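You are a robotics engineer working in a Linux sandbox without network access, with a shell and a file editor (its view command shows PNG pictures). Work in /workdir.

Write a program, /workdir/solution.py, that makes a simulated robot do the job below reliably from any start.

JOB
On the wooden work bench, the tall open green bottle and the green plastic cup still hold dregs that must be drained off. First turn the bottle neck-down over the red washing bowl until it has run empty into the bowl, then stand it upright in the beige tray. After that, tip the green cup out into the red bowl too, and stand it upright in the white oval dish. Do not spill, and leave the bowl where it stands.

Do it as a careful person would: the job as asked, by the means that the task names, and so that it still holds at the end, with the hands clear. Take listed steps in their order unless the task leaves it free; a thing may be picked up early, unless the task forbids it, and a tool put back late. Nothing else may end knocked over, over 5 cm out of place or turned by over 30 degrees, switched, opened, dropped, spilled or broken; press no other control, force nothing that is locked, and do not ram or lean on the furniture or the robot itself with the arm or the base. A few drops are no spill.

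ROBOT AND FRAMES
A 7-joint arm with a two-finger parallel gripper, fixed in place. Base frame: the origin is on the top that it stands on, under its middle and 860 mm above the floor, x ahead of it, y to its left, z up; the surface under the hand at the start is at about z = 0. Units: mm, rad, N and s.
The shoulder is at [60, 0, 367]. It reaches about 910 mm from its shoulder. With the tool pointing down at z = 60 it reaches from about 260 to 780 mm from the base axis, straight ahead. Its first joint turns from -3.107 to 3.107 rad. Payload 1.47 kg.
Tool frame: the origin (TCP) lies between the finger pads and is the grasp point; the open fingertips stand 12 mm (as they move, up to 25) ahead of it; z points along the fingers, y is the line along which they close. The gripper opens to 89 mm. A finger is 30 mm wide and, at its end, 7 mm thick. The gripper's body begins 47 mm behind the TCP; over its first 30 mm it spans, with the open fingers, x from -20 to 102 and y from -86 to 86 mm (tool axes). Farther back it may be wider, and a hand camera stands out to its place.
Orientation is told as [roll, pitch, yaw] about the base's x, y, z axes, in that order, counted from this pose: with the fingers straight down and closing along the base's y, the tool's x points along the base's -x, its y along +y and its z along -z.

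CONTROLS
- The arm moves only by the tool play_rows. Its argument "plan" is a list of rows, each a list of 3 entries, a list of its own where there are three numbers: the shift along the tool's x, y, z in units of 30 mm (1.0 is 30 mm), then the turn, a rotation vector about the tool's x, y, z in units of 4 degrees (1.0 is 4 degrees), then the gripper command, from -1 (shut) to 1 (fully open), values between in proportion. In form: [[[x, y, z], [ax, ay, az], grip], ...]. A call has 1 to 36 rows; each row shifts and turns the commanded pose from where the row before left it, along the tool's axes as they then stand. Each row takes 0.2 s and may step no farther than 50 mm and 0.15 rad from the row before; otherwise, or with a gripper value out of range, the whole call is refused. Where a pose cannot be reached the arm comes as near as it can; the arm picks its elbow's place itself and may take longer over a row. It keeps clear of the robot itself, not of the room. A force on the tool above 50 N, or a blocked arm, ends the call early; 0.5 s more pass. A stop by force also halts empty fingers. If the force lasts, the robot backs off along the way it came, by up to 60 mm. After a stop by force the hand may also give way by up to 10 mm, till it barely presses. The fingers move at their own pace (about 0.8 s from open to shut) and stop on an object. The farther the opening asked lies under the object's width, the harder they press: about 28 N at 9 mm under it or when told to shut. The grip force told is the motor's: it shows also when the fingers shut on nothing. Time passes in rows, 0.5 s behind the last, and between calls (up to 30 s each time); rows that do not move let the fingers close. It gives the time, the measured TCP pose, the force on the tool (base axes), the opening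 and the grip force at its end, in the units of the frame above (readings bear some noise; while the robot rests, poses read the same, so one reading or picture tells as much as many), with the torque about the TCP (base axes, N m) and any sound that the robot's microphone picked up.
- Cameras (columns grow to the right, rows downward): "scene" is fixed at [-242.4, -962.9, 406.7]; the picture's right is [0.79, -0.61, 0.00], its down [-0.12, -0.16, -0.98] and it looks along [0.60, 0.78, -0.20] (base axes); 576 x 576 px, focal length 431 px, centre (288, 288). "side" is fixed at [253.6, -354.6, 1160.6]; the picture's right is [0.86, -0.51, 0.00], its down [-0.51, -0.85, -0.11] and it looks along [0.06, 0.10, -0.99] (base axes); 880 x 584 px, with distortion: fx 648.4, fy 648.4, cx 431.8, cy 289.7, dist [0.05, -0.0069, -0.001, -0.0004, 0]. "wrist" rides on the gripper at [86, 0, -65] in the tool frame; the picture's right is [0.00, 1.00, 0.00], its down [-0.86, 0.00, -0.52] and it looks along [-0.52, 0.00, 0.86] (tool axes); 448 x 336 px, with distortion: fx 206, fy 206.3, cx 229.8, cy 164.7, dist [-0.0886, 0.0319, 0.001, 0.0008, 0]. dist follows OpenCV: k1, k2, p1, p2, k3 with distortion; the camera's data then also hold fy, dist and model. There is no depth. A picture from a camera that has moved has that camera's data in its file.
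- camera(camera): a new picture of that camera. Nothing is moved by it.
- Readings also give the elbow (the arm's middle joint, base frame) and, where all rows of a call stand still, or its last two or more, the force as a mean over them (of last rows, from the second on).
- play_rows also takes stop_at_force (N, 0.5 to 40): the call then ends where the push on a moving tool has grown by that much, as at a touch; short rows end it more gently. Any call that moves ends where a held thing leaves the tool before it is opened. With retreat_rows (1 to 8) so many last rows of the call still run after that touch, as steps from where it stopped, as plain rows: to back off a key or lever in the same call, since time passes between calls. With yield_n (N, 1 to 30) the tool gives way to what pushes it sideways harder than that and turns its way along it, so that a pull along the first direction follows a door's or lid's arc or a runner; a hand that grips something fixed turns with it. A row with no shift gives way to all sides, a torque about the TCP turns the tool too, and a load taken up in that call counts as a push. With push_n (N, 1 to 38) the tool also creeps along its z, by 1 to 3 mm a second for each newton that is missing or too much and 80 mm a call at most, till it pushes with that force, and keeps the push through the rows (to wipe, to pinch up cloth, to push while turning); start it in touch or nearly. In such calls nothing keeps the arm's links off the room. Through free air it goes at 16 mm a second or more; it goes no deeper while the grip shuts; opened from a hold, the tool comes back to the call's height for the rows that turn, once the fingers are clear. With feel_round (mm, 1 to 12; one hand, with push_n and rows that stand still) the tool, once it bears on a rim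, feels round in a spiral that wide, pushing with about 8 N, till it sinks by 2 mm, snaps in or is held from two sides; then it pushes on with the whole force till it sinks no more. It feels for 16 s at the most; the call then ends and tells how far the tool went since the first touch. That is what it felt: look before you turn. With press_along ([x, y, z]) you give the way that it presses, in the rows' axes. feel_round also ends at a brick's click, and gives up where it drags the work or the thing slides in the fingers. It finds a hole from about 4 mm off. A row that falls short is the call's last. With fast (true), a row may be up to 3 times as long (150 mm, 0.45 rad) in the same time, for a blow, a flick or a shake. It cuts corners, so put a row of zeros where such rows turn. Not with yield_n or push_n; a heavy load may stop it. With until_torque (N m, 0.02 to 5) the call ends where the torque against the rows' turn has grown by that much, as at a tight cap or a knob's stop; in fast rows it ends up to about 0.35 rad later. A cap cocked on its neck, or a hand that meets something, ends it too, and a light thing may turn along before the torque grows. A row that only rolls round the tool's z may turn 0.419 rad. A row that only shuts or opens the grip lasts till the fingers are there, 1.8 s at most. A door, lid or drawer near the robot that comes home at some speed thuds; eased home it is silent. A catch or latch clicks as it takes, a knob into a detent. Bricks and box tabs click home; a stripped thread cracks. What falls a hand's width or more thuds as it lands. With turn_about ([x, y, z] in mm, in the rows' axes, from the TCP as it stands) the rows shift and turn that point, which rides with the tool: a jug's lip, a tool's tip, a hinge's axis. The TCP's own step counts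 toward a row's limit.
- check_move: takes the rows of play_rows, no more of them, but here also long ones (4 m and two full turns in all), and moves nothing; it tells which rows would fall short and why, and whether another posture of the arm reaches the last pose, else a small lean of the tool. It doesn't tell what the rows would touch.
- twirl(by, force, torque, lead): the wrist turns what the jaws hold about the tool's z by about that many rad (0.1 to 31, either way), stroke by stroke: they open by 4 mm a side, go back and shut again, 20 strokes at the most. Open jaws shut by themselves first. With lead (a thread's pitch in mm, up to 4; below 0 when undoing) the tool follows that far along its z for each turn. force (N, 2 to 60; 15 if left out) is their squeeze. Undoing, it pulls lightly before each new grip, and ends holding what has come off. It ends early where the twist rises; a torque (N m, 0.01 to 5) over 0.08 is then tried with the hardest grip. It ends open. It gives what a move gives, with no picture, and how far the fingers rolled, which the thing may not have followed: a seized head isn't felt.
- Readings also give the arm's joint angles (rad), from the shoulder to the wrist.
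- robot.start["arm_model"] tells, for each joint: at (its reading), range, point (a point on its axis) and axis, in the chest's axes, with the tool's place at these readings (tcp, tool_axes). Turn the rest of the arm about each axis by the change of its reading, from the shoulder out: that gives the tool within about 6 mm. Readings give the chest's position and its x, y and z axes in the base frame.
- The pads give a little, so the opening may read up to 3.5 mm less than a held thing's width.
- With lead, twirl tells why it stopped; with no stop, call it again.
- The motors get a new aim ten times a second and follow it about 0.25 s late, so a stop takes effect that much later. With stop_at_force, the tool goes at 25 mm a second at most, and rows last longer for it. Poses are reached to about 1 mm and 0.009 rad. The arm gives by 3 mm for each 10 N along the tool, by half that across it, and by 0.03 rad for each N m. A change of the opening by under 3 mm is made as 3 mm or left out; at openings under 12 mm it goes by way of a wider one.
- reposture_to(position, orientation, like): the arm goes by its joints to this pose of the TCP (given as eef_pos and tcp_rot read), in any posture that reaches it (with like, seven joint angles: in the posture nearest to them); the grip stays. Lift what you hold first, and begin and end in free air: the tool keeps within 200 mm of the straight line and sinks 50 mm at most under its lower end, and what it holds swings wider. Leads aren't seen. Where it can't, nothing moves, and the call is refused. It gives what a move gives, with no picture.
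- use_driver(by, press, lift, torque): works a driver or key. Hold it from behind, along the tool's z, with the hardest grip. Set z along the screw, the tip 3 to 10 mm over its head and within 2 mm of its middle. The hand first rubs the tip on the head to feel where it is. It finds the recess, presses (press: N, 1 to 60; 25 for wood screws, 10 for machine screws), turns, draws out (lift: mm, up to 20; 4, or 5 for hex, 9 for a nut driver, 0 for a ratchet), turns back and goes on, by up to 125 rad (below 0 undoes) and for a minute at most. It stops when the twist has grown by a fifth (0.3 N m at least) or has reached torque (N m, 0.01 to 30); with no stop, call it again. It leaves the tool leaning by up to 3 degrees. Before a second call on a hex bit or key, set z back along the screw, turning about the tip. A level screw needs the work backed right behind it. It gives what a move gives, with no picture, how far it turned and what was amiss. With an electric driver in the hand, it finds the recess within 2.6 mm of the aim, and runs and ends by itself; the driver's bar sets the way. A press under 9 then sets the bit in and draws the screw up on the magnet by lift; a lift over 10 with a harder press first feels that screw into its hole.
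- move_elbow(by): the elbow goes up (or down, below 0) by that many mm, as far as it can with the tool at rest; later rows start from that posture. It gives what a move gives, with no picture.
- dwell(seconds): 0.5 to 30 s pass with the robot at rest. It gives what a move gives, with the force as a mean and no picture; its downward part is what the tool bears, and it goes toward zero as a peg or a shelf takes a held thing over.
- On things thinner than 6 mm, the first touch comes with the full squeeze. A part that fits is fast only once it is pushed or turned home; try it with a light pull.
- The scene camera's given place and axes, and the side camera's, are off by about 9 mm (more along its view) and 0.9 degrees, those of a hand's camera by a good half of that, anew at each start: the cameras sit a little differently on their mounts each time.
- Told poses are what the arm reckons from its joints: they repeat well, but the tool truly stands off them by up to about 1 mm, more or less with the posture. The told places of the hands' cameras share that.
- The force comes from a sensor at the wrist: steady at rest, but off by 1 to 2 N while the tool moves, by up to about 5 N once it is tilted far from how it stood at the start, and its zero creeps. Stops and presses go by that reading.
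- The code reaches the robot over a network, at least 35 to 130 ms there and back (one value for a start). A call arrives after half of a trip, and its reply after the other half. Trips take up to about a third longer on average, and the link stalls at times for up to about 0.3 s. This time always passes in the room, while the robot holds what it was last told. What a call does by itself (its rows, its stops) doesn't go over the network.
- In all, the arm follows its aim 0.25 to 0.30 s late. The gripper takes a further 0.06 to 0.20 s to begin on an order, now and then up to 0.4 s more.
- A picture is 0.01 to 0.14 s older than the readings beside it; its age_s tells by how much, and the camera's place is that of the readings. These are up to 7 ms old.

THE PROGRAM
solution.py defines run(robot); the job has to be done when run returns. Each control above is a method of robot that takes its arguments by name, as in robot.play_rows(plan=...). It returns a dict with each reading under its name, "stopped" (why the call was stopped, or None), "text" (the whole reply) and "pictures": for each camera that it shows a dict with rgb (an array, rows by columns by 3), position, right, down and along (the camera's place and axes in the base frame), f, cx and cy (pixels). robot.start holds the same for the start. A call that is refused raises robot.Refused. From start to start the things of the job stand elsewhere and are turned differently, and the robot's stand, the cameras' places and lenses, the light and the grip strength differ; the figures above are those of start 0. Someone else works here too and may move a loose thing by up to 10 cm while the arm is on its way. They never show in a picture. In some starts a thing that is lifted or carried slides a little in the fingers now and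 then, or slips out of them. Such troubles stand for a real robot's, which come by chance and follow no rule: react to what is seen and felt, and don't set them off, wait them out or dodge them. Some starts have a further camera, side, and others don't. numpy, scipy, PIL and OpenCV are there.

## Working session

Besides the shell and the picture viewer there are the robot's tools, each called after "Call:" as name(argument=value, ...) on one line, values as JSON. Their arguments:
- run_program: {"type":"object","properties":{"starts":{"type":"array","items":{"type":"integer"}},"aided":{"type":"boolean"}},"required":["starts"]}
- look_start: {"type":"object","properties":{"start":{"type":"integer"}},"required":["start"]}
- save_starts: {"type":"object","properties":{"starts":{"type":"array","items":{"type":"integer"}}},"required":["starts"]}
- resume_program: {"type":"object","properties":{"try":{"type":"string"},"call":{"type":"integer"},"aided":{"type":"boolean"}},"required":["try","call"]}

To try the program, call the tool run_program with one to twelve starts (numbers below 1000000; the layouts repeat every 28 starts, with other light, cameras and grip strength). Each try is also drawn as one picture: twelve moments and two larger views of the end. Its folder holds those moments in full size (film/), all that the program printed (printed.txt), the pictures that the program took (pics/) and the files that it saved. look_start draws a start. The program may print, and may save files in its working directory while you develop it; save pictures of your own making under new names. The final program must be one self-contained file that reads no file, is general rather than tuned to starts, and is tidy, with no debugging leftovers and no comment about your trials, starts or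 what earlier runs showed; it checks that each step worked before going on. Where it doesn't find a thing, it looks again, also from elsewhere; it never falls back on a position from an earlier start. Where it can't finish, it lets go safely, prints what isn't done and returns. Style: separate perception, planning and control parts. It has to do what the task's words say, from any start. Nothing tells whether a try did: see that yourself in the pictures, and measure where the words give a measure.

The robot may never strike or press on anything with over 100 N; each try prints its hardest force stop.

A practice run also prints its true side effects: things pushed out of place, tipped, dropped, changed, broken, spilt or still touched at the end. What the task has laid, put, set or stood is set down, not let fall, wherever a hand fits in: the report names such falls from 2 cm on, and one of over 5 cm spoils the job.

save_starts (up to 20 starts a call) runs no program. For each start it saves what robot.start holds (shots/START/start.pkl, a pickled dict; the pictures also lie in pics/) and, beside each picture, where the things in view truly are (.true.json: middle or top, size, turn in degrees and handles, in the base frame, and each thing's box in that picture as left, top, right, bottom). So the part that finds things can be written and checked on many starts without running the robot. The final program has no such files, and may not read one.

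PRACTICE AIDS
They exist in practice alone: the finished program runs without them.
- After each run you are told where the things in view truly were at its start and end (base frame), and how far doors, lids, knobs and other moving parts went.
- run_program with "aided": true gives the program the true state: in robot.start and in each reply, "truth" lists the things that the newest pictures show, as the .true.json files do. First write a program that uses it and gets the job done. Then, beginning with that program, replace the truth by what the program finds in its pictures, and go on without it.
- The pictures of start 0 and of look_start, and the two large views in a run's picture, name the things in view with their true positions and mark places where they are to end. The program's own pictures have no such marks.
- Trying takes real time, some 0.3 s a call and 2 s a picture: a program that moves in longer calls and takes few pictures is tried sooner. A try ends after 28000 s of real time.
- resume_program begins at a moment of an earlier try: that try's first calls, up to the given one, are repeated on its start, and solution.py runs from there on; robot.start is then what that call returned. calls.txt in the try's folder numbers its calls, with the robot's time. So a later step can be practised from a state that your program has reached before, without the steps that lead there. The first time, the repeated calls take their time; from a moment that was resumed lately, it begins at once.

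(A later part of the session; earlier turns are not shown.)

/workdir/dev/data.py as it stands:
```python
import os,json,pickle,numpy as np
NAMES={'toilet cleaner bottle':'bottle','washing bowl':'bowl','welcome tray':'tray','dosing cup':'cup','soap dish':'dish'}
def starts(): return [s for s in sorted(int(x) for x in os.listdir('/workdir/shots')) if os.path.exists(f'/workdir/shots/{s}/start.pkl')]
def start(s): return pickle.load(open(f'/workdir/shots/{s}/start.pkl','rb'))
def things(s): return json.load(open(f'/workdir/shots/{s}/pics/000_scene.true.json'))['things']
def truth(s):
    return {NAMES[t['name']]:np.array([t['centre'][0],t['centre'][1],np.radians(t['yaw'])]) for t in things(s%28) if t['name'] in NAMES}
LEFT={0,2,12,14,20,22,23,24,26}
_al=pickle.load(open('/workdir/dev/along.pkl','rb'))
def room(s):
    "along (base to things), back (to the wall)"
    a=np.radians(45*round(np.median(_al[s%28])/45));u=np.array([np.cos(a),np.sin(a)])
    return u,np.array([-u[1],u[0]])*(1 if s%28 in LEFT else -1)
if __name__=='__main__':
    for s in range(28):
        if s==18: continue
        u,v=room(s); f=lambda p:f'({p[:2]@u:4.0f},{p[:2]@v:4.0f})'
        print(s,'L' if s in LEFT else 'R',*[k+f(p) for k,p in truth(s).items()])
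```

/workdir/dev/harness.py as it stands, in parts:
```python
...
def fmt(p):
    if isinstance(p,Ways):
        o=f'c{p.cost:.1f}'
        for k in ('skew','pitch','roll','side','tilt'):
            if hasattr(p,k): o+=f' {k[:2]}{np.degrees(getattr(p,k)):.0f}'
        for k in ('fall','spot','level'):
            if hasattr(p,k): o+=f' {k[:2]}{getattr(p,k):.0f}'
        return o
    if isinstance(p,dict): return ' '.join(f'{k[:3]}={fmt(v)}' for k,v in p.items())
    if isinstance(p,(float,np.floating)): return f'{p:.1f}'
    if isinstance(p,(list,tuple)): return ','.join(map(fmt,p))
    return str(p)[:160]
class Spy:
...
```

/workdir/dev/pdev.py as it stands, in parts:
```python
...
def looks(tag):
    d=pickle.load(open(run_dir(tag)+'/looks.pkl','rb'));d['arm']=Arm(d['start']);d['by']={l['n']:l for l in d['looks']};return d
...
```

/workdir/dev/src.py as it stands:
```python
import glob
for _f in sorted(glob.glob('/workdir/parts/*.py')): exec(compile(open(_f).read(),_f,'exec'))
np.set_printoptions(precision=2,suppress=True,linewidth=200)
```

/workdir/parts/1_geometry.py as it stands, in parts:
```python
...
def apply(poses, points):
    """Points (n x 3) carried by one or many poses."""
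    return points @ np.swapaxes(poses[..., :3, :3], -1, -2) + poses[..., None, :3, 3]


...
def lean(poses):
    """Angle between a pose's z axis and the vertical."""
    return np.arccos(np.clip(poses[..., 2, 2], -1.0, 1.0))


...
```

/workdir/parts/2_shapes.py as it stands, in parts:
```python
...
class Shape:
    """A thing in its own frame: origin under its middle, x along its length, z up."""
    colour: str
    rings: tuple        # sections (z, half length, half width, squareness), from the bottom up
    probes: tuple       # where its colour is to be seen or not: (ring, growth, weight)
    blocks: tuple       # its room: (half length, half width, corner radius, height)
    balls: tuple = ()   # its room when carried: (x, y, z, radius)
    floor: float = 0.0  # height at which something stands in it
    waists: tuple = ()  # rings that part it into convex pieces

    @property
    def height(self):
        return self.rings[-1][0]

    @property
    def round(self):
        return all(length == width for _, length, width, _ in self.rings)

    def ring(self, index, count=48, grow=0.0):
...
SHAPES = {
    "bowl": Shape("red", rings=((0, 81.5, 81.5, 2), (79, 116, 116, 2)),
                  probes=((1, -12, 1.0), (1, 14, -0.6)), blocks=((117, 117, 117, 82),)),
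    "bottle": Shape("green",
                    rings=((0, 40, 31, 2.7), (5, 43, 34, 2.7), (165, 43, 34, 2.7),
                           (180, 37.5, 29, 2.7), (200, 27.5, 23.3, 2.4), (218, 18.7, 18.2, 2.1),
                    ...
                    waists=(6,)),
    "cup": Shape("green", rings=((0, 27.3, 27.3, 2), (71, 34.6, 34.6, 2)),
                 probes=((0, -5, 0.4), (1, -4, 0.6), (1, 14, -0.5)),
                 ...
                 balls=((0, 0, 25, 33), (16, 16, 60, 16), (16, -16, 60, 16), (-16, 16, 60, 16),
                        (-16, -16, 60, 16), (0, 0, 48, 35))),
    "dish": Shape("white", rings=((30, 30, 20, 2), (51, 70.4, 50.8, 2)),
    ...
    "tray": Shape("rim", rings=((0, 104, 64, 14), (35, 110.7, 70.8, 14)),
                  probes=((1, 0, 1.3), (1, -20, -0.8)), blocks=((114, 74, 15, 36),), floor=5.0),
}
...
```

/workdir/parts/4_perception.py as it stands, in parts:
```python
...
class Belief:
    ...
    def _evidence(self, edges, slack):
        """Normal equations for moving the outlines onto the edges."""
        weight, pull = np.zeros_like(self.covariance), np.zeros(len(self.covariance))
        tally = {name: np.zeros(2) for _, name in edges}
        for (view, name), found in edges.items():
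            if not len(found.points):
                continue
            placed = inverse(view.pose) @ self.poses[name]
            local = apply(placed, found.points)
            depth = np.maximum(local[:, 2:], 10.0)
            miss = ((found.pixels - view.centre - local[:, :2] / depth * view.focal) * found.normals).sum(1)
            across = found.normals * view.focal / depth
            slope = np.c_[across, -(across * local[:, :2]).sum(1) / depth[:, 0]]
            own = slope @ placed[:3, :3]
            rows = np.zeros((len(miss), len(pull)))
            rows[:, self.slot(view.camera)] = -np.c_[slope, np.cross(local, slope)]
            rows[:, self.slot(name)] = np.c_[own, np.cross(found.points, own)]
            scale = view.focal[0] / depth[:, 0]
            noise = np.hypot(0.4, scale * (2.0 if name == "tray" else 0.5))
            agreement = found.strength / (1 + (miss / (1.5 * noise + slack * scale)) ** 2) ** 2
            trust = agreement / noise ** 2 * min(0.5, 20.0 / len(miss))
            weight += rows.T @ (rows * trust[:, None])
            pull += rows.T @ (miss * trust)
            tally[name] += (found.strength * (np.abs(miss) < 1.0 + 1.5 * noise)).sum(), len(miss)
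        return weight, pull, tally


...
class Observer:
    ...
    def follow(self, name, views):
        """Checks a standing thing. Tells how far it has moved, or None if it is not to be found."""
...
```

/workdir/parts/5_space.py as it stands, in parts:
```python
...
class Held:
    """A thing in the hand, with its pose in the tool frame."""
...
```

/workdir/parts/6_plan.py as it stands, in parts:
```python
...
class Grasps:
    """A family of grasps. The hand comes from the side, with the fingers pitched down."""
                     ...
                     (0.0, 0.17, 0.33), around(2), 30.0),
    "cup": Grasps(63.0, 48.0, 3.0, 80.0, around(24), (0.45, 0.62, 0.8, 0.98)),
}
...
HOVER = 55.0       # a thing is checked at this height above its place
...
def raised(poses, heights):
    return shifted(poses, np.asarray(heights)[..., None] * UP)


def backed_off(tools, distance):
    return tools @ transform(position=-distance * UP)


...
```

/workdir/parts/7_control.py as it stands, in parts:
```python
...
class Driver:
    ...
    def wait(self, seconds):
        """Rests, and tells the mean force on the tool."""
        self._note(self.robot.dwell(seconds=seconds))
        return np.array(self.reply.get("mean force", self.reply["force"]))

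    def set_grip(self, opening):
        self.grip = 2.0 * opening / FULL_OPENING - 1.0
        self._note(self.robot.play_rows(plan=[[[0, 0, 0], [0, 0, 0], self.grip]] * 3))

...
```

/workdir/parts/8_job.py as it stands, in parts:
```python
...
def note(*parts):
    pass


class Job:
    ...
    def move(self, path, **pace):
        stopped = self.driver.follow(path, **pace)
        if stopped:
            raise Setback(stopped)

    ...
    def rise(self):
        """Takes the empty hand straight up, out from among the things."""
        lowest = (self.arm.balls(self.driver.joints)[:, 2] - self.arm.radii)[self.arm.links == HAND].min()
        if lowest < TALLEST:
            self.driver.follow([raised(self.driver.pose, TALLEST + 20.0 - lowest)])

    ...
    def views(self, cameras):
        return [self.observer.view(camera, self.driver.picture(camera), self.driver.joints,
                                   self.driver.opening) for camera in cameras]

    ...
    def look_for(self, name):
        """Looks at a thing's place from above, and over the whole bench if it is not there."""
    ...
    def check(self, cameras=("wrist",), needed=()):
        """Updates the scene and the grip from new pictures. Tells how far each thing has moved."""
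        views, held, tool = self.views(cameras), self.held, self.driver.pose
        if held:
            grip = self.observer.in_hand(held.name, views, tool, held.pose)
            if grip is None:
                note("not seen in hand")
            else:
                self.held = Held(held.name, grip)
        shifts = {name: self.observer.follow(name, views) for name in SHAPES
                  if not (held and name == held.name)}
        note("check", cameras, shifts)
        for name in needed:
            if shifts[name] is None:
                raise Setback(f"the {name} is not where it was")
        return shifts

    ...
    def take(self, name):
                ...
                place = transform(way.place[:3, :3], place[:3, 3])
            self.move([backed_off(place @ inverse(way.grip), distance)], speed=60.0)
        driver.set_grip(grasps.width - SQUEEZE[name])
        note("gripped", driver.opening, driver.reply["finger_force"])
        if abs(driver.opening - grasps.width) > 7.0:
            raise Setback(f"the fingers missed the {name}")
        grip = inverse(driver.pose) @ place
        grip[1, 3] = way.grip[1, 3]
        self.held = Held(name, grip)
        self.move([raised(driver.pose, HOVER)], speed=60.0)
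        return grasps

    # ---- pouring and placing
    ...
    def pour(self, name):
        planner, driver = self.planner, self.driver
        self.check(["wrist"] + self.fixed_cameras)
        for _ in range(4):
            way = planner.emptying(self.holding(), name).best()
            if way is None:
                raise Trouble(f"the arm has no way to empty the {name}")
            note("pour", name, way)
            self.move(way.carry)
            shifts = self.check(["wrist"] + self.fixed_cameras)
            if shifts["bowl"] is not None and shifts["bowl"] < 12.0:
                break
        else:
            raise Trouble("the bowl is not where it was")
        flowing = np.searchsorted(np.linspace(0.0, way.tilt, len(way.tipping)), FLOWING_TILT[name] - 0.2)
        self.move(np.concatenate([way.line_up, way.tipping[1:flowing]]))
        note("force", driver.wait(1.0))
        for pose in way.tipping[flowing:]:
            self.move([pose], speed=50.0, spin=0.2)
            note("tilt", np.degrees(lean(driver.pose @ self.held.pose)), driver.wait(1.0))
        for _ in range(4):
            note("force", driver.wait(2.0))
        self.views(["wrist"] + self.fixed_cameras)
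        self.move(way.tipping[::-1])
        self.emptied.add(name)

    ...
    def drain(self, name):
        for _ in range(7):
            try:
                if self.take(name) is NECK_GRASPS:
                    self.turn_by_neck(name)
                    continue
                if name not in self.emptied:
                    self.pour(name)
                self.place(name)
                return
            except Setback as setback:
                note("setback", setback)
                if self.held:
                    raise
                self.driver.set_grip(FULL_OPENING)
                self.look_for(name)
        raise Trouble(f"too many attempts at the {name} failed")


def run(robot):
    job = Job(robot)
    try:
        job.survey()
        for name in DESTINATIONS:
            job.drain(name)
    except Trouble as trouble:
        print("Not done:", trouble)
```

View /workdir/v/a.png

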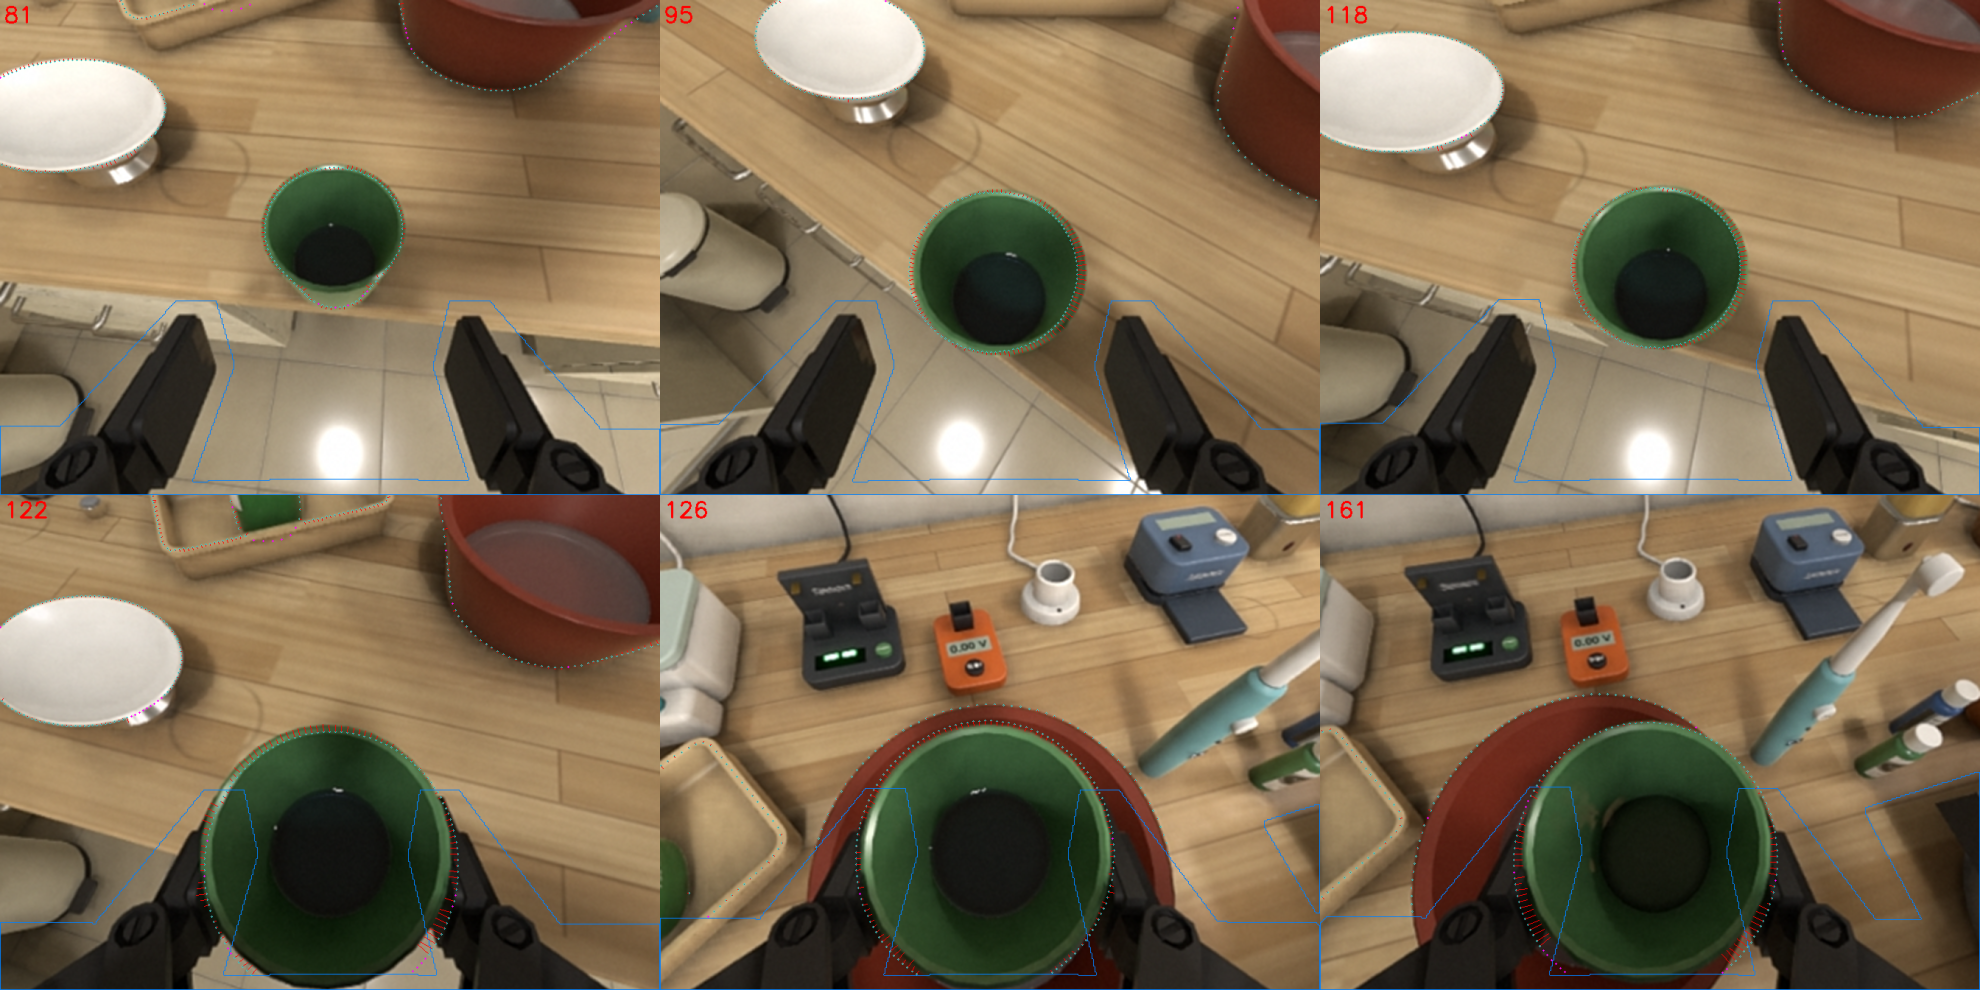

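```bash
cd /workdir/dev; export OMP_NUM_THREADS=1 OPENBLAS_NUM_THREADS=1; python - <<'E'
from pdev import *
d=looks('009_start6')
seen=set()
for n,k,r in d['calls']:
    if tuple(r) not in seen: seen.add(tuple(r)); print(n,k,list(r))
for n,k,r in d['calls']:
    if n in (25,26,42,43,72): print(n,k,r['text'][:900],'\n')
print([t for t in d['by'][58]['truth'] if t['name'] in data.NAMES][:3] if 58 in d['by'] else list(d['by']))
E
```

```text
1 reposture_to ['stopped', 'text', 'time_s', 'eef_pos', 'tcp_rot', 'force', 'wrist_torque', 'opening', 'finger_force', 'joint angles', 'elbow', 'chest position', 'chest axes']
4 camera ['stopped', 'text', 'taken']
20 play_rows ['stopped', 'text', 'time_s', 'eef_pos', 'tcp_rot', 'force', 'wrist_torque', 'opening', 'finger_force', 'joint angles', 'elbow', "joints allow a turn about the tool's z of", 'chest position', 'chest axes']
25 play_rows ['stopped', 'text', 'time_s', 'eef_pos', 'tcp_rot', 'force', 'mean force', 'wrist_torque', 'opening', 'finger_force', 'joint angles', 'elbow', "joints allow a turn about the tool's z of", 'chest position', 'chest axes']
35 dwell ['stopped', 'text', 'time_s', 'eef_pos', 'tcp_rot', 'force', 'mean force', 'wrist_torque', 'opening', 'finger_force', 'joint angles', 'elbow', 'chest position', 'chest axes']
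71 play_rows ['stopped', 'text', 'time_s', 'eef_pos', 'tcp_rot', 'force', 'wrist_torque', 'opening', 'finger_force', 'joint angles', 'elbow', "joints allow a turn about the tool's z of", 'chest position', 'chest axes', 'stopped in row 10']
25 play_rows time_s: 41.7
eef_pos: [383.9, 97.7, 146.6]
tcp_rot: [-0.052, 1.403, 1.583]
force: [0.0, 0.7, 1.5]
mean force: [-0.04, 0.58, 0.95]
wrist_torque: [0.09, -0.01, 0.01]
opening: 67.5
finger_force: 27.6
joint angles: [1.485, 0.894, -0.656, 2.065, -0.428, 1.417, 2.571]
elbow: [114.0, 250.9, 518.0]
joints allow a turn about the tool's z of: [1.047, -6.109]
chest position: [-0.1, -0.1, 367.0]
chest axes: [[1.0, 0.0, 0.0], [0.0, 1.0, 0.0], [0.0, 0.0, 1.0]] 

26 play_rows time_s: 44.0
eef_pos: [384.0, 97.7, 201.4]
tcp_rot: [-0.05, 1.403, 1.585]
force: [0.1, -0.2, -1.3]
wrist_torque: [-0.01, -0.04, 0.03]
opening: 66.8
finger_force: 27.5
joint angles: [1.543, 0.749, -0.726, 2.117, -0.492, 1.496, 2.536]
elbow: [101.1, 227.1, 554.9]
joints allow a turn about the tool's z of: [1.047, -5.934]
chest position: [-0.1, -0.1, 367.0]
chest axes: [[1.0, 0.0, 0.0], [0.0, 1.0, 0.0], [0.0, 0.0, 1.0]] 

42 play_rows time_s: 69.8
eef_pos: [349.4, -85.7, 192.6]
tcp_rot: [0.927, -0.471, 2.056]
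force: [0.2, 0.3, -1.1]
wrist_torque: [0.1, 0.08, 0.02]
opening: 66.8
finger_force: 27.8
joint angles: [0.614, 0.634, -0.791, 1.993, 0.054, 1.641, 0.524]
elbow: [247.9, 87.0, 581.0]
joints allow a turn about the tool's z of: [3.491, -3.84]
chest position: [-0.1, -0.1, 367.0]
chest axes: [[1.0, 0.0, 0.0], [0.0, 1.0, 0.0], [0.0, 0.0, 1.0]] 

43 dwell time_s: 71.3
eef_pos: [349.3, -85.8, 192.6]
tcp_rot: [0.927, -0.471, 2.056]
force: [0.5, 0.2, -1.1]
mean force: [0.31, 0.11, -1.08]
wrist_torque: [0.11, 0.11, 0.0]
opening: 66.8
finger_force: 27.5
joint angles: [0.614, 0.634, -0.791, 1.995, 0.054, 1.641, 0.525]
elbow: [247.2, 86.8, 581.1]
chest position: [-0.1, -0.1, 367.0]
chest axes: [[1.0, 0.0, 0.0], [0.0, 1.0, 0.0], [0.0, 0.0, 1.0]] 

72 dwell time_s: 121.6
eef_pos: [680.0, -209.9, 150.3]
tcp_rot: [-0.007, 1.421, 1.738]
force: [0.3, 0.2, 0.3]
mean force: [0.19, 0.26, 0.18]
wrist_torque: [-0.02, -0.03, 0.04]
opening: 66.8
finger_force: 27.6
joint angles: [0.627, 1.243, -0.853, 1.571, -0.906, 0.834, 2.365]
elbow: [316.9, 136.9, 429.0]
chest position: [-0.1, -0.1, 367.0]
chest axes: [[1.0, 0.0, 0.0], [0.0, 1.0, 0.0], [0.0, 0.0, 1.0]] 

[{'name': 'toilet cleaner bottle', 'centre': [381.0, -144.0, 255.0], 'size': [88.0, 70.0, 263.0], 'yaw': 171.0, 'tilt': 163, 'foot_top_z': [113.0, 397.0]}, {'name': 'washing bowl', 'centre': [398.0, -169.0, 40.0], 'size': [232.0, 232.0, 81.0], 'yaw': 102.0, 'tilt': 0, 'foot_top_z': [0.0, 81.0]}, {'name': 'welcome tray', 'centre': [682.0, -219.0, 18.0], 'size': [220.0, 140.0, 35.0], 'yaw': 34.0, 'tilt': 0, 'foot_top_z': [0.0, 35.0]}]
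```

View /workdir/runs/009_start6/film.png

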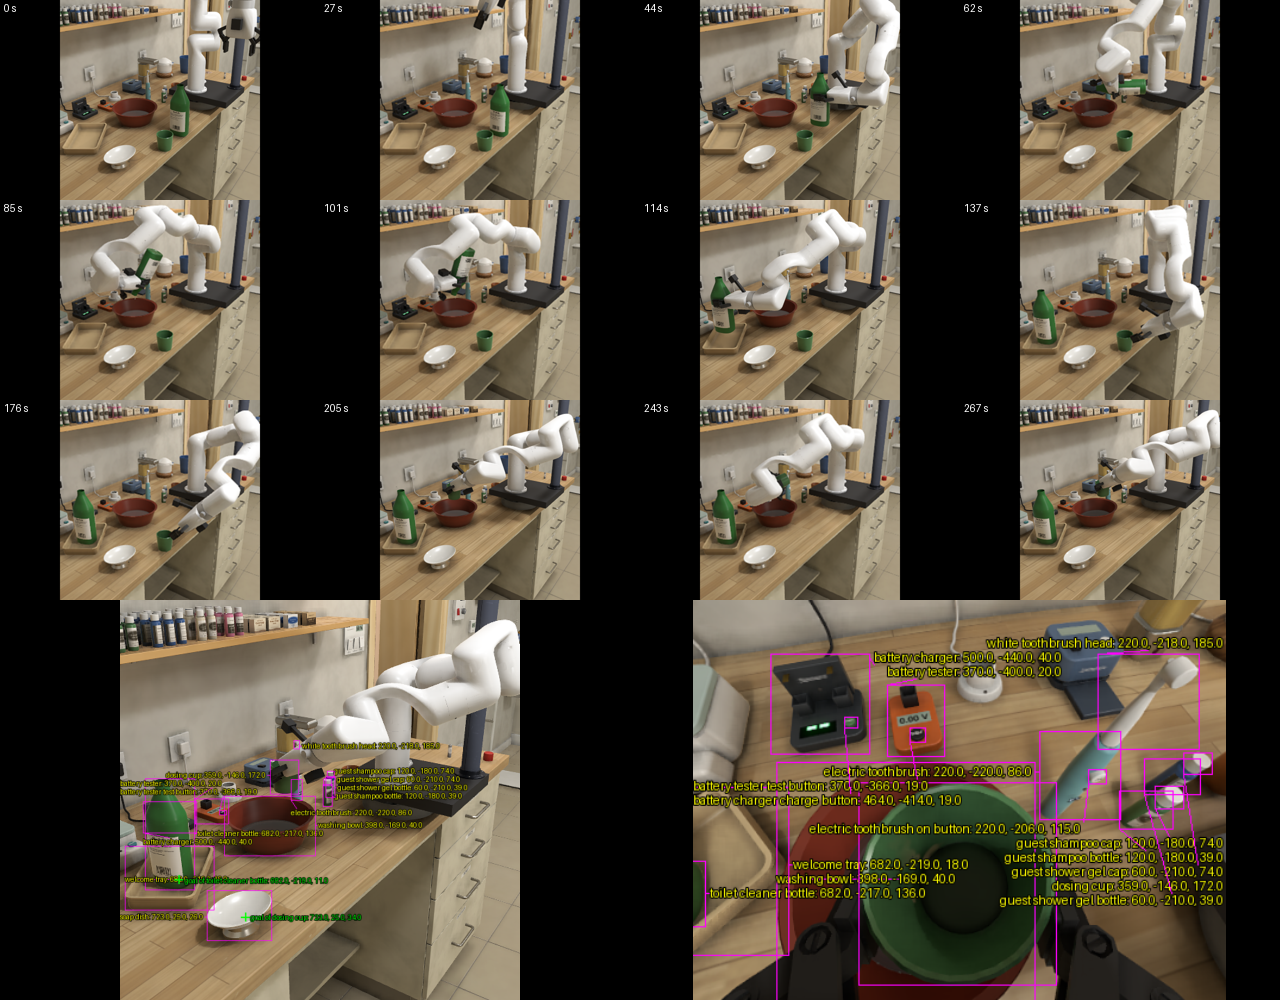

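```bash
cd /workdir; python - <<'E'
def sub(p,a,b):
    p='/workdir/parts/'+p;s=open(p).read();assert s.count(a)==1,(p,a,s.count(a));open(p,'w').write(s.replace(a,b))
sub('2_shapes.py',"(71, 34.6, 34.6, 2)","(71.5, 34.9, 34.9, 2)")
sub('2_shapes.py',"    waists: tuple = ()  # rings that part it into convex pieces\n","    waists: tuple = ()  # rings that part it into convex pieces\n    error: float = 0.5  # how far its outline may lie off these rings\n")
sub('2_shapes.py',"(-16, -16, 60, 16), (0, 0, 48, 35))),","(-16, -16, 60, 16), (0, 0, 48, 35)), error=0.9),")
sub('2_shapes.py',"floor=5.0),","floor=5.0,\n                  error=2.0),")
sub('4_perception.py','scale * (2.0 if name == "tray" else 0.5))','scale * SHAPES[name].error)')
sub('6_plan.py','Grasps(63.0, 48.0, 3.0, 80.0','Grasps(66.0, 46.0, 9.0, 80.0')
sub('8_job.py','''            else:
                self.held = Held(held.name, grip)
''','''            else:
                ends = np.outer([0.0, SHAPES[held.name].height], UP)
                slide = np.linalg.norm(apply(grip, ends) - apply(held.pose, ends), axis=1).max()
                note("slide", slide)
                if slide > 4.0:
                    self.held = Held(held.name, grip)
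''')
sub('8_job.py','''        self.move(np.concatenate([way.line_up, way.tipping[1:flowing]]))
        note("force", driver.wait(1.0))
        for pose in way.tipping[flowing:]:
            self.move([pose], speed=50.0, spin=0.2)
            note("tilt", np.degrees(lean(driver.pose @ self.held.pose)), driver.wait(1.0))
        for _ in range(4):
            note("force", driver.wait(2.0))
        self.views(["wrist"] + self.fixed_cameras)
        self.move(way.tipping[::-1])
''','''        self.move(way.line_up)
        note("full", driver.wait(1.5))
        self.move(way.tipping[1:flowing])
        self.check(["wrist"] + self.fixed_cameras)
        self.move(way.tipping[flowing:], speed=60.0, spin=0.25)
        self.views(self.fixed_cameras)
        note("force", [driver.wait(1.0)[2] * 100 for _ in range(6)])
        self.check(["wrist"] + self.fixed_cameras)
        self.move(way.tipping[::-1])
        note("empty", driver.wait(1.5))
''')
sub('8_job.py','''                self.driver.set_grip(FULL_OPENING)
                self.look_for(name)
''','''                self.driver.set_grip(FULL_OPENING)
                self.driver.follow([backed_off(self.driver.pose, 60.0)], speed=60.0)
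                self.rise()
                self.look_for(name)
''')
sub('8_job.py','''        self.held = Held(name, grip)
        self.move([raised(driver.pose, HOVER)], speed=60.0)
''','''        self.held = Held(name, grip)
        self.check(["wrist"])
        self.move([raised(driver.pose, HOVER)], speed=60.0)
''')
sub('8_job.py','''        print("Not done:", trouble)''','''        print("Not done:", trouble)
    job.views(["wrist"] + job.fixed_cameras)''')
E
sed -i 's/return str(p)\[:160\]/return str(p)[:110]/' dev/harness.py; cd dev; python -c "import src"
```

```text
(no output)
```

Call:
run_program(starts=[6,0,1,17], aided=true)

```text
start 6: the program ran to its end; ended at 188 s after 128 calls; force stops 0; side effects: none; picture: runs/010_start6/film.png
truly, at the start (base frame, mm): toilet cleaner bottle middle [383.0, 89.0, 132.0], turned -86.0 degrees; washing bowl middle [398.0, -169.0, 40.0], turned 102.0 degrees; welcome tray middle [682.0, -219.0, 18.0], turned 34.0 degrees; dosing cup middle [528.0, 104.0, 35.0], turned -177.0 degrees; soap dish middle [723.0, 25.0, 26.0], turned -5.0 degrees
truly, at the end (base frame, mm): toilet cleaner bottle middle [681.0, -218.0, 136.0], turned -77.0 degrees; washing bowl middle [398.0, -169.0, 40.0], turned 102.0 degrees; welcome tray middle [682.0, -219.0, 18.0], turned 34.0 degrees; dosing cup middle [722.0, 25.0, 69.0], turned -125.0 degrees; soap dish middle [723.0, 25.0, 26.0], turned -5.0 degrees; tap aerator middle [880.0, -180.0, 6.0], turned 180.0 degrees
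truly, parts that move: electric toothbrush on button slides from 0 (shut) to 3 (open) mm: -0 at the start, -0 to -0 on the way, -0 at the end; battery tester test button slides from 0 (shut) to 3 (open) mm: -0 at the start, -0 to -0 on the way, -0 at the end; battery charger charge button slides from 0 (shut) to 3 (open) mm: -0 at the start, -0 to -0 on the way, -0 at the end; ultraviolet steriliser start button slides from 0 (shut) to 3 (open) mm: -0 at the start, -0 to -0 on the way, -0 at the end; ultraviolet steriliser lid turns from 0 (shut) to 105 (open) degrees: -0 at the start, -0 to -0 on the way, -0 at the end; ultrasonic cleaner start button slides from 0 (shut) to 3 (open) mm: -0 at the start, -0 to -0 on the way, -0 at the end; bench batteries drawer slides from 0 (shut) to 370 (open) mm: 0 at the start, 0 to 0 on the way, 0 at the end

start 0: the program ran to its end; ended at 75 s after 39 calls; force stops 0; side effects: bleach bottle is still touched; picture: runs/010_start0/film.png
truly, at the start (base frame, mm): toilet cleaner bottle middle [620.0, -551.0, 132.0], turned -99.0 degrees; washing bowl middle [549.0, -345.0, 40.0], turned -45.0 degrees; welcome tray middle [347.0, -134.0, 18.0], turned -30.0 degrees; dosing cup middle [367.0, -494.0, 35.0], turned -146.0 degrees; soap dish middle [92.0, -199.0, 26.0], turned 0.0 degrees; guest shampoo bottle middle [670.0, -15.0, 509.0], turned -38.0 degrees; guest shampoo bottle middle [700.0, -43.0, 509.0], turned -40.0 degrees; guest shampoo cap middle [670.0, -15.0, 544.0], turned -38.0 degrees; tape drawer middle [587.0, 174.0, 365.0], slid to 0.0 (shut 0.0, open 110.0); washer seals drawer middle [587.0, 174.0, 440.0], slid to 0.0 (shut 0.0, open 110.0); guest shampoo cap middle [700.0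, -43.0, 544.0], turned -40.0 degrees; guest shampoo bottle middle [728.0, -70.0, 509.0], turned -46.0 degrees; mat suckers drawer middle [587.0, 174.0, 515.0], slid to 0.0 (shut 0.0, open 110.0); guest shampoo cap middle [728.0, -70.0, 544.0], turned -46.0 degrees; ultraviolet steriliser start button middle [498.0, -39.0, 46.0], slid to -0.0 (shut 0.0, open 3.0); nipples drawer middle [506.0, 255.0, 365.0], slid to 0.0 (shut 0.0, open 110.0)
truly, at the end (base frame, mm): toilet cleaner bottle middle [327.0, -373.0, 155.0], turned -165.0 degrees; washing bowl middle [549.0, -345.0, 40.0], turned -45.0 degrees; welcome tray middle [347.0, -134.0, 18.0], turned -30.0 degrees; dosing cup middle [367.0, -494.0, 35.0], turned -146.0 degrees; soap dish middle [92.0, -199.0, 26.0], turned 0.0 degrees; white toothbrush head middle [706.0, -468.0, 185.0], turned -45.0 degrees; electric toothbrush on button middle [697.0, -476.0, 115.0], slid to -0.0 (shut 0.0, open 3.0); electric toothbrush middle [707.0, -466.0, 86.0], turned -45.0 degrees; ultraviolet steriliser start button middle [498.0, -39.0, 46.0], slid to -0.0 (shut 0.0, open 3.0)
truly, parts that move: tape drawer slides from 0 (shut) to 110 (open) mm: 0 at the start, 0 to 0 on the way, 0 at the end; washer seals drawer slides from 0 (shut) to 110 (open) mm: 0 at the start, 0 to 0 on the way, 0 at the end; mat suckers drawer slides from 0 (shut) to 110 (open) mm: 0 at the start, 0 to 0 on the way, 0 at the end; ultraviolet steriliser start button slides from 0 (shut) to 3 (open) mm: -0 at the start, -0 to -0 on the way, -0 at the end; nipples drawer slides from 0 (shut) to 110 (open) mm: 0 at the start, 0 to 0 on the way, 0 at the end; electric toothbrush on button slides from 0 (shut) to 3 (open) mm: -0 at the start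, -0 to -0 on the way, -0 at the end; battery tester test button slides from 0 (shut) to 3 (open) mm: -0 at the start, -0 to -0 on the way, -0 at the end; label printer switch turns from 0 (shut) to 14 (open) degrees: -0 at the start, -0 to -0 on the way, -0 at the end
Not done: the bottle met nothing to stand on

start 1: the program ran to its end; ended at 162 s after 111 calls; force stops 0; side effects: dosing cup is still touched; picture: runs/010_start1/film.png
truly, at the start (base frame, mm): toilet cleaner bottle middle [212.0, 252.0, 132.0], turned 136.0 degrees; washing bowl middle [375.0, 108.0, 40.0], turned 33.0 degrees; welcome tray middle [556.0, 283.0, 18.0], turned 123.0 degrees; dosing cup middle [452.0, 483.0, 35.0], turned 177.0 degrees; soap dish middle [585.0, 575.0, 26.0], turned -179.0 degrees
truly, at the end (base frame, mm): toilet cleaner bottle middle [559.0, 285.0, 136.0], turned 147.0 degrees; washing bowl middle [375.0, 108.0, 40.0], turned 33.0 degrees; welcome tray middle [556.0, 283.0, 18.0], turned 123.0 degrees; dosing cup middle [330.0, 101.0, 183.0], turned 155.0 degrees; soap dish middle [585.0, 575.0, 26.0], turned -179.0 degrees; white toothbrush head middle [274.0, -34.0, 185.0], turned -135.0 degrees; electric toothbrush on button middle [266.0, -26.0, 115.0], slid to -0.0 (shut 0.0, open 3.0); electric toothbrush middle [276.0, -35.0, 86.0], turned -135.0 degrees; guest shampoo cap middle [177.0, -78.0, 74.0], turned -125.0 degrees; battery tester test button middle [485.0, -33.0, 19.0], slid to -0.0 (shut 0.0, open 3.0); guest shampoo bottle middle [177.0, -78.0, 39.0], turned -125.0 degrees; battery tester middle [509.0, -57.0, 20.0], turned -135.0 degrees; guest shower gel cap middle [156.0, -141.0, 74.0], turned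 -150.0 degrees; battery charger charge button middle [585.0, 0.0, 19.0], slid to -0.0 (shut 0.0, open 3.0); guest shower gel bottle middle [156.0, -141.0, 39.0], turned -150.0 degrees; toothbrush charger middle [467.0, -184.0, 23.0], turned -135.0 degrees
truly, parts that move: electric toothbrush on button slides from 0 (shut) to 3 (open) mm: -0 at the start, -0 to -0 on the way, -0 at the end; battery tester test button slides from 0 (shut) to 3 (open) mm: -0 at the start, -0 to -0 on the way, -0 at the end; battery charger charge button slides from 0 (shut) to 3 (open) mm: -0 at the start, -0 to -0 on the way, -0 at the end; ultraviolet steriliser start button slides from 0 (shut) to 3 (open) mm: -0 at the start, -0 to -0 on the way, -0 at the end; ultraviolet steriliser lid turns from 0 (shut) to 105 (open) degrees: -0 at the start, -0 to -0 on the way, -0 at the end; ultrasonic cleaner start button slides from 0 (shut) to 3 (open) mm: -0 at the start, -0 to -0 on the way, -0 at the end; bench batteries drawer slides from 0 (shut) to 370 (open) mm: 0 at the start, 0 to 0 on the way, 0 at the end; bench candles drawer slides from 0 (shut) to 370 (open) mm: 0 at the start, 0 to 0 on the way, 0 at the end
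Not done: the arm has no way to the dish

start 17: the program ran to its end; ended at 199 s after 131 calls; force stops 0; side effects: none; picture: runs/010_start17/film.png
truly, at the start (base frame, mm): toilet cleaner bottle middle [215.0, -26.0, 132.0], turned -137.0 degrees; washing bowl middle [438.0, -160.0, 40.0], turned 75.0 degrees; welcome tray middle [698.0, -167.0, 18.0], turned 108.0 degrees; dosing cup middle [521.0, 52.0, 35.0], turned 130.0 degrees; soap dish middle [893.0, 14.0, 26.0], turned 114.0 degrees; guest conditioner bottle middle [254.0, -514.0, 509.0], turned -174.0 degrees; guest shower gel bottle middle [329.0, -513.0, 509.0], turned 177.0 degrees; guest conditioner bottle middle [213.0, -515.0, 509.0], turned -178.0 degrees; guest shower gel bottle middle [369.0, -512.0, 509.0], turned 176.0 degrees; guest shower gel cap middle [329.0, -513.0, 544.0], turned 177.0 degrees; guest shower gel cap middle [369.0, -512.0, 544.0], turned 176.0 degrees; guest shower gel bottle middle [411.0, -512.0, 509.0], turned -177.0 degrees; guest shower gel bottle middle [330.0, -556.0, 509.0], turned 176.0 degrees; guest shower gel cap middle [411.0, -512.0, 544.0], turned -177.0 degrees; guest body lotion bottle middle [139.0, -516.0, 509.0], turned -174.0 degrees; guest shower gel bottle middle [370.0, -554.0, 509.0], turned -175.0 degrees
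truly, at the end (base frame, mm): toilet cleaner bottle middle [697.0, -165.0, 136.0], turned -75.0 degrees; washing bowl middle [438.0, -160.0, 40.0], turned 75.0 degrees; welcome tray middle [698.0, -167.0, 18.0], turned 108.0 degrees; dosing cup middle [891.0, 18.0, 68.0], turned -145.0 degrees; soap dish middle [893.0, 14.0, 26.0], turned 114.0 degrees; tap aerator middle [880.0, -180.0, 6.0], turned 180.0 degrees; reading glasses middle [1000.0, -200.0, 7.0], turned -172.0 degrees; descaler tablet middle [910.0, -265.0, 6.0], turned 180.0 degrees; descaler tablet middle [865.0, -280.0, 6.0], turned -130.0 degrees; bench batteries drawer middle [955.0, -54.0, -140.0], slid to 0.0 (shut 0.0, open 370.0)
truly, parts that move: electric toothbrush on button slides from 0 (shut) to 3 (open) mm: -0 at the start, -0 to -0 on the way, -0 at the end; battery tester test button slides from 0 (shut) to 3 (open) mm: -0 at the start, -0 to -0 on the way, -0 at the end; battery charger charge button slides from 0 (shut) to 3 (open) mm: -0 at the start, -0 to -0 on the way, -0 at the end; ultraviolet steriliser start button slides from 0 (shut) to 3 (open) mm: -0 at the start, -0 to -0 on the way, -0 at the end; ultraviolet steriliser lid turns from 0 (shut) to 105 (open) degrees: -0 at the start, -0 to -0 on the way, -0 at the end; ultrasonic cleaner start button slides from 0 (shut) to 3 (open) mm: -0 at the start, -0 to -0 on the way, -0 at the end; bench batteries drawer slides from 0 (shut) to 370 (open) mm: 0 at the start, 0 to 0 on the way, 0 at the end; bench candles drawer slides from 0 (shut) to 370 (open) mm: 0 at the start, 0 to 0 on the way, 0 at the end
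```

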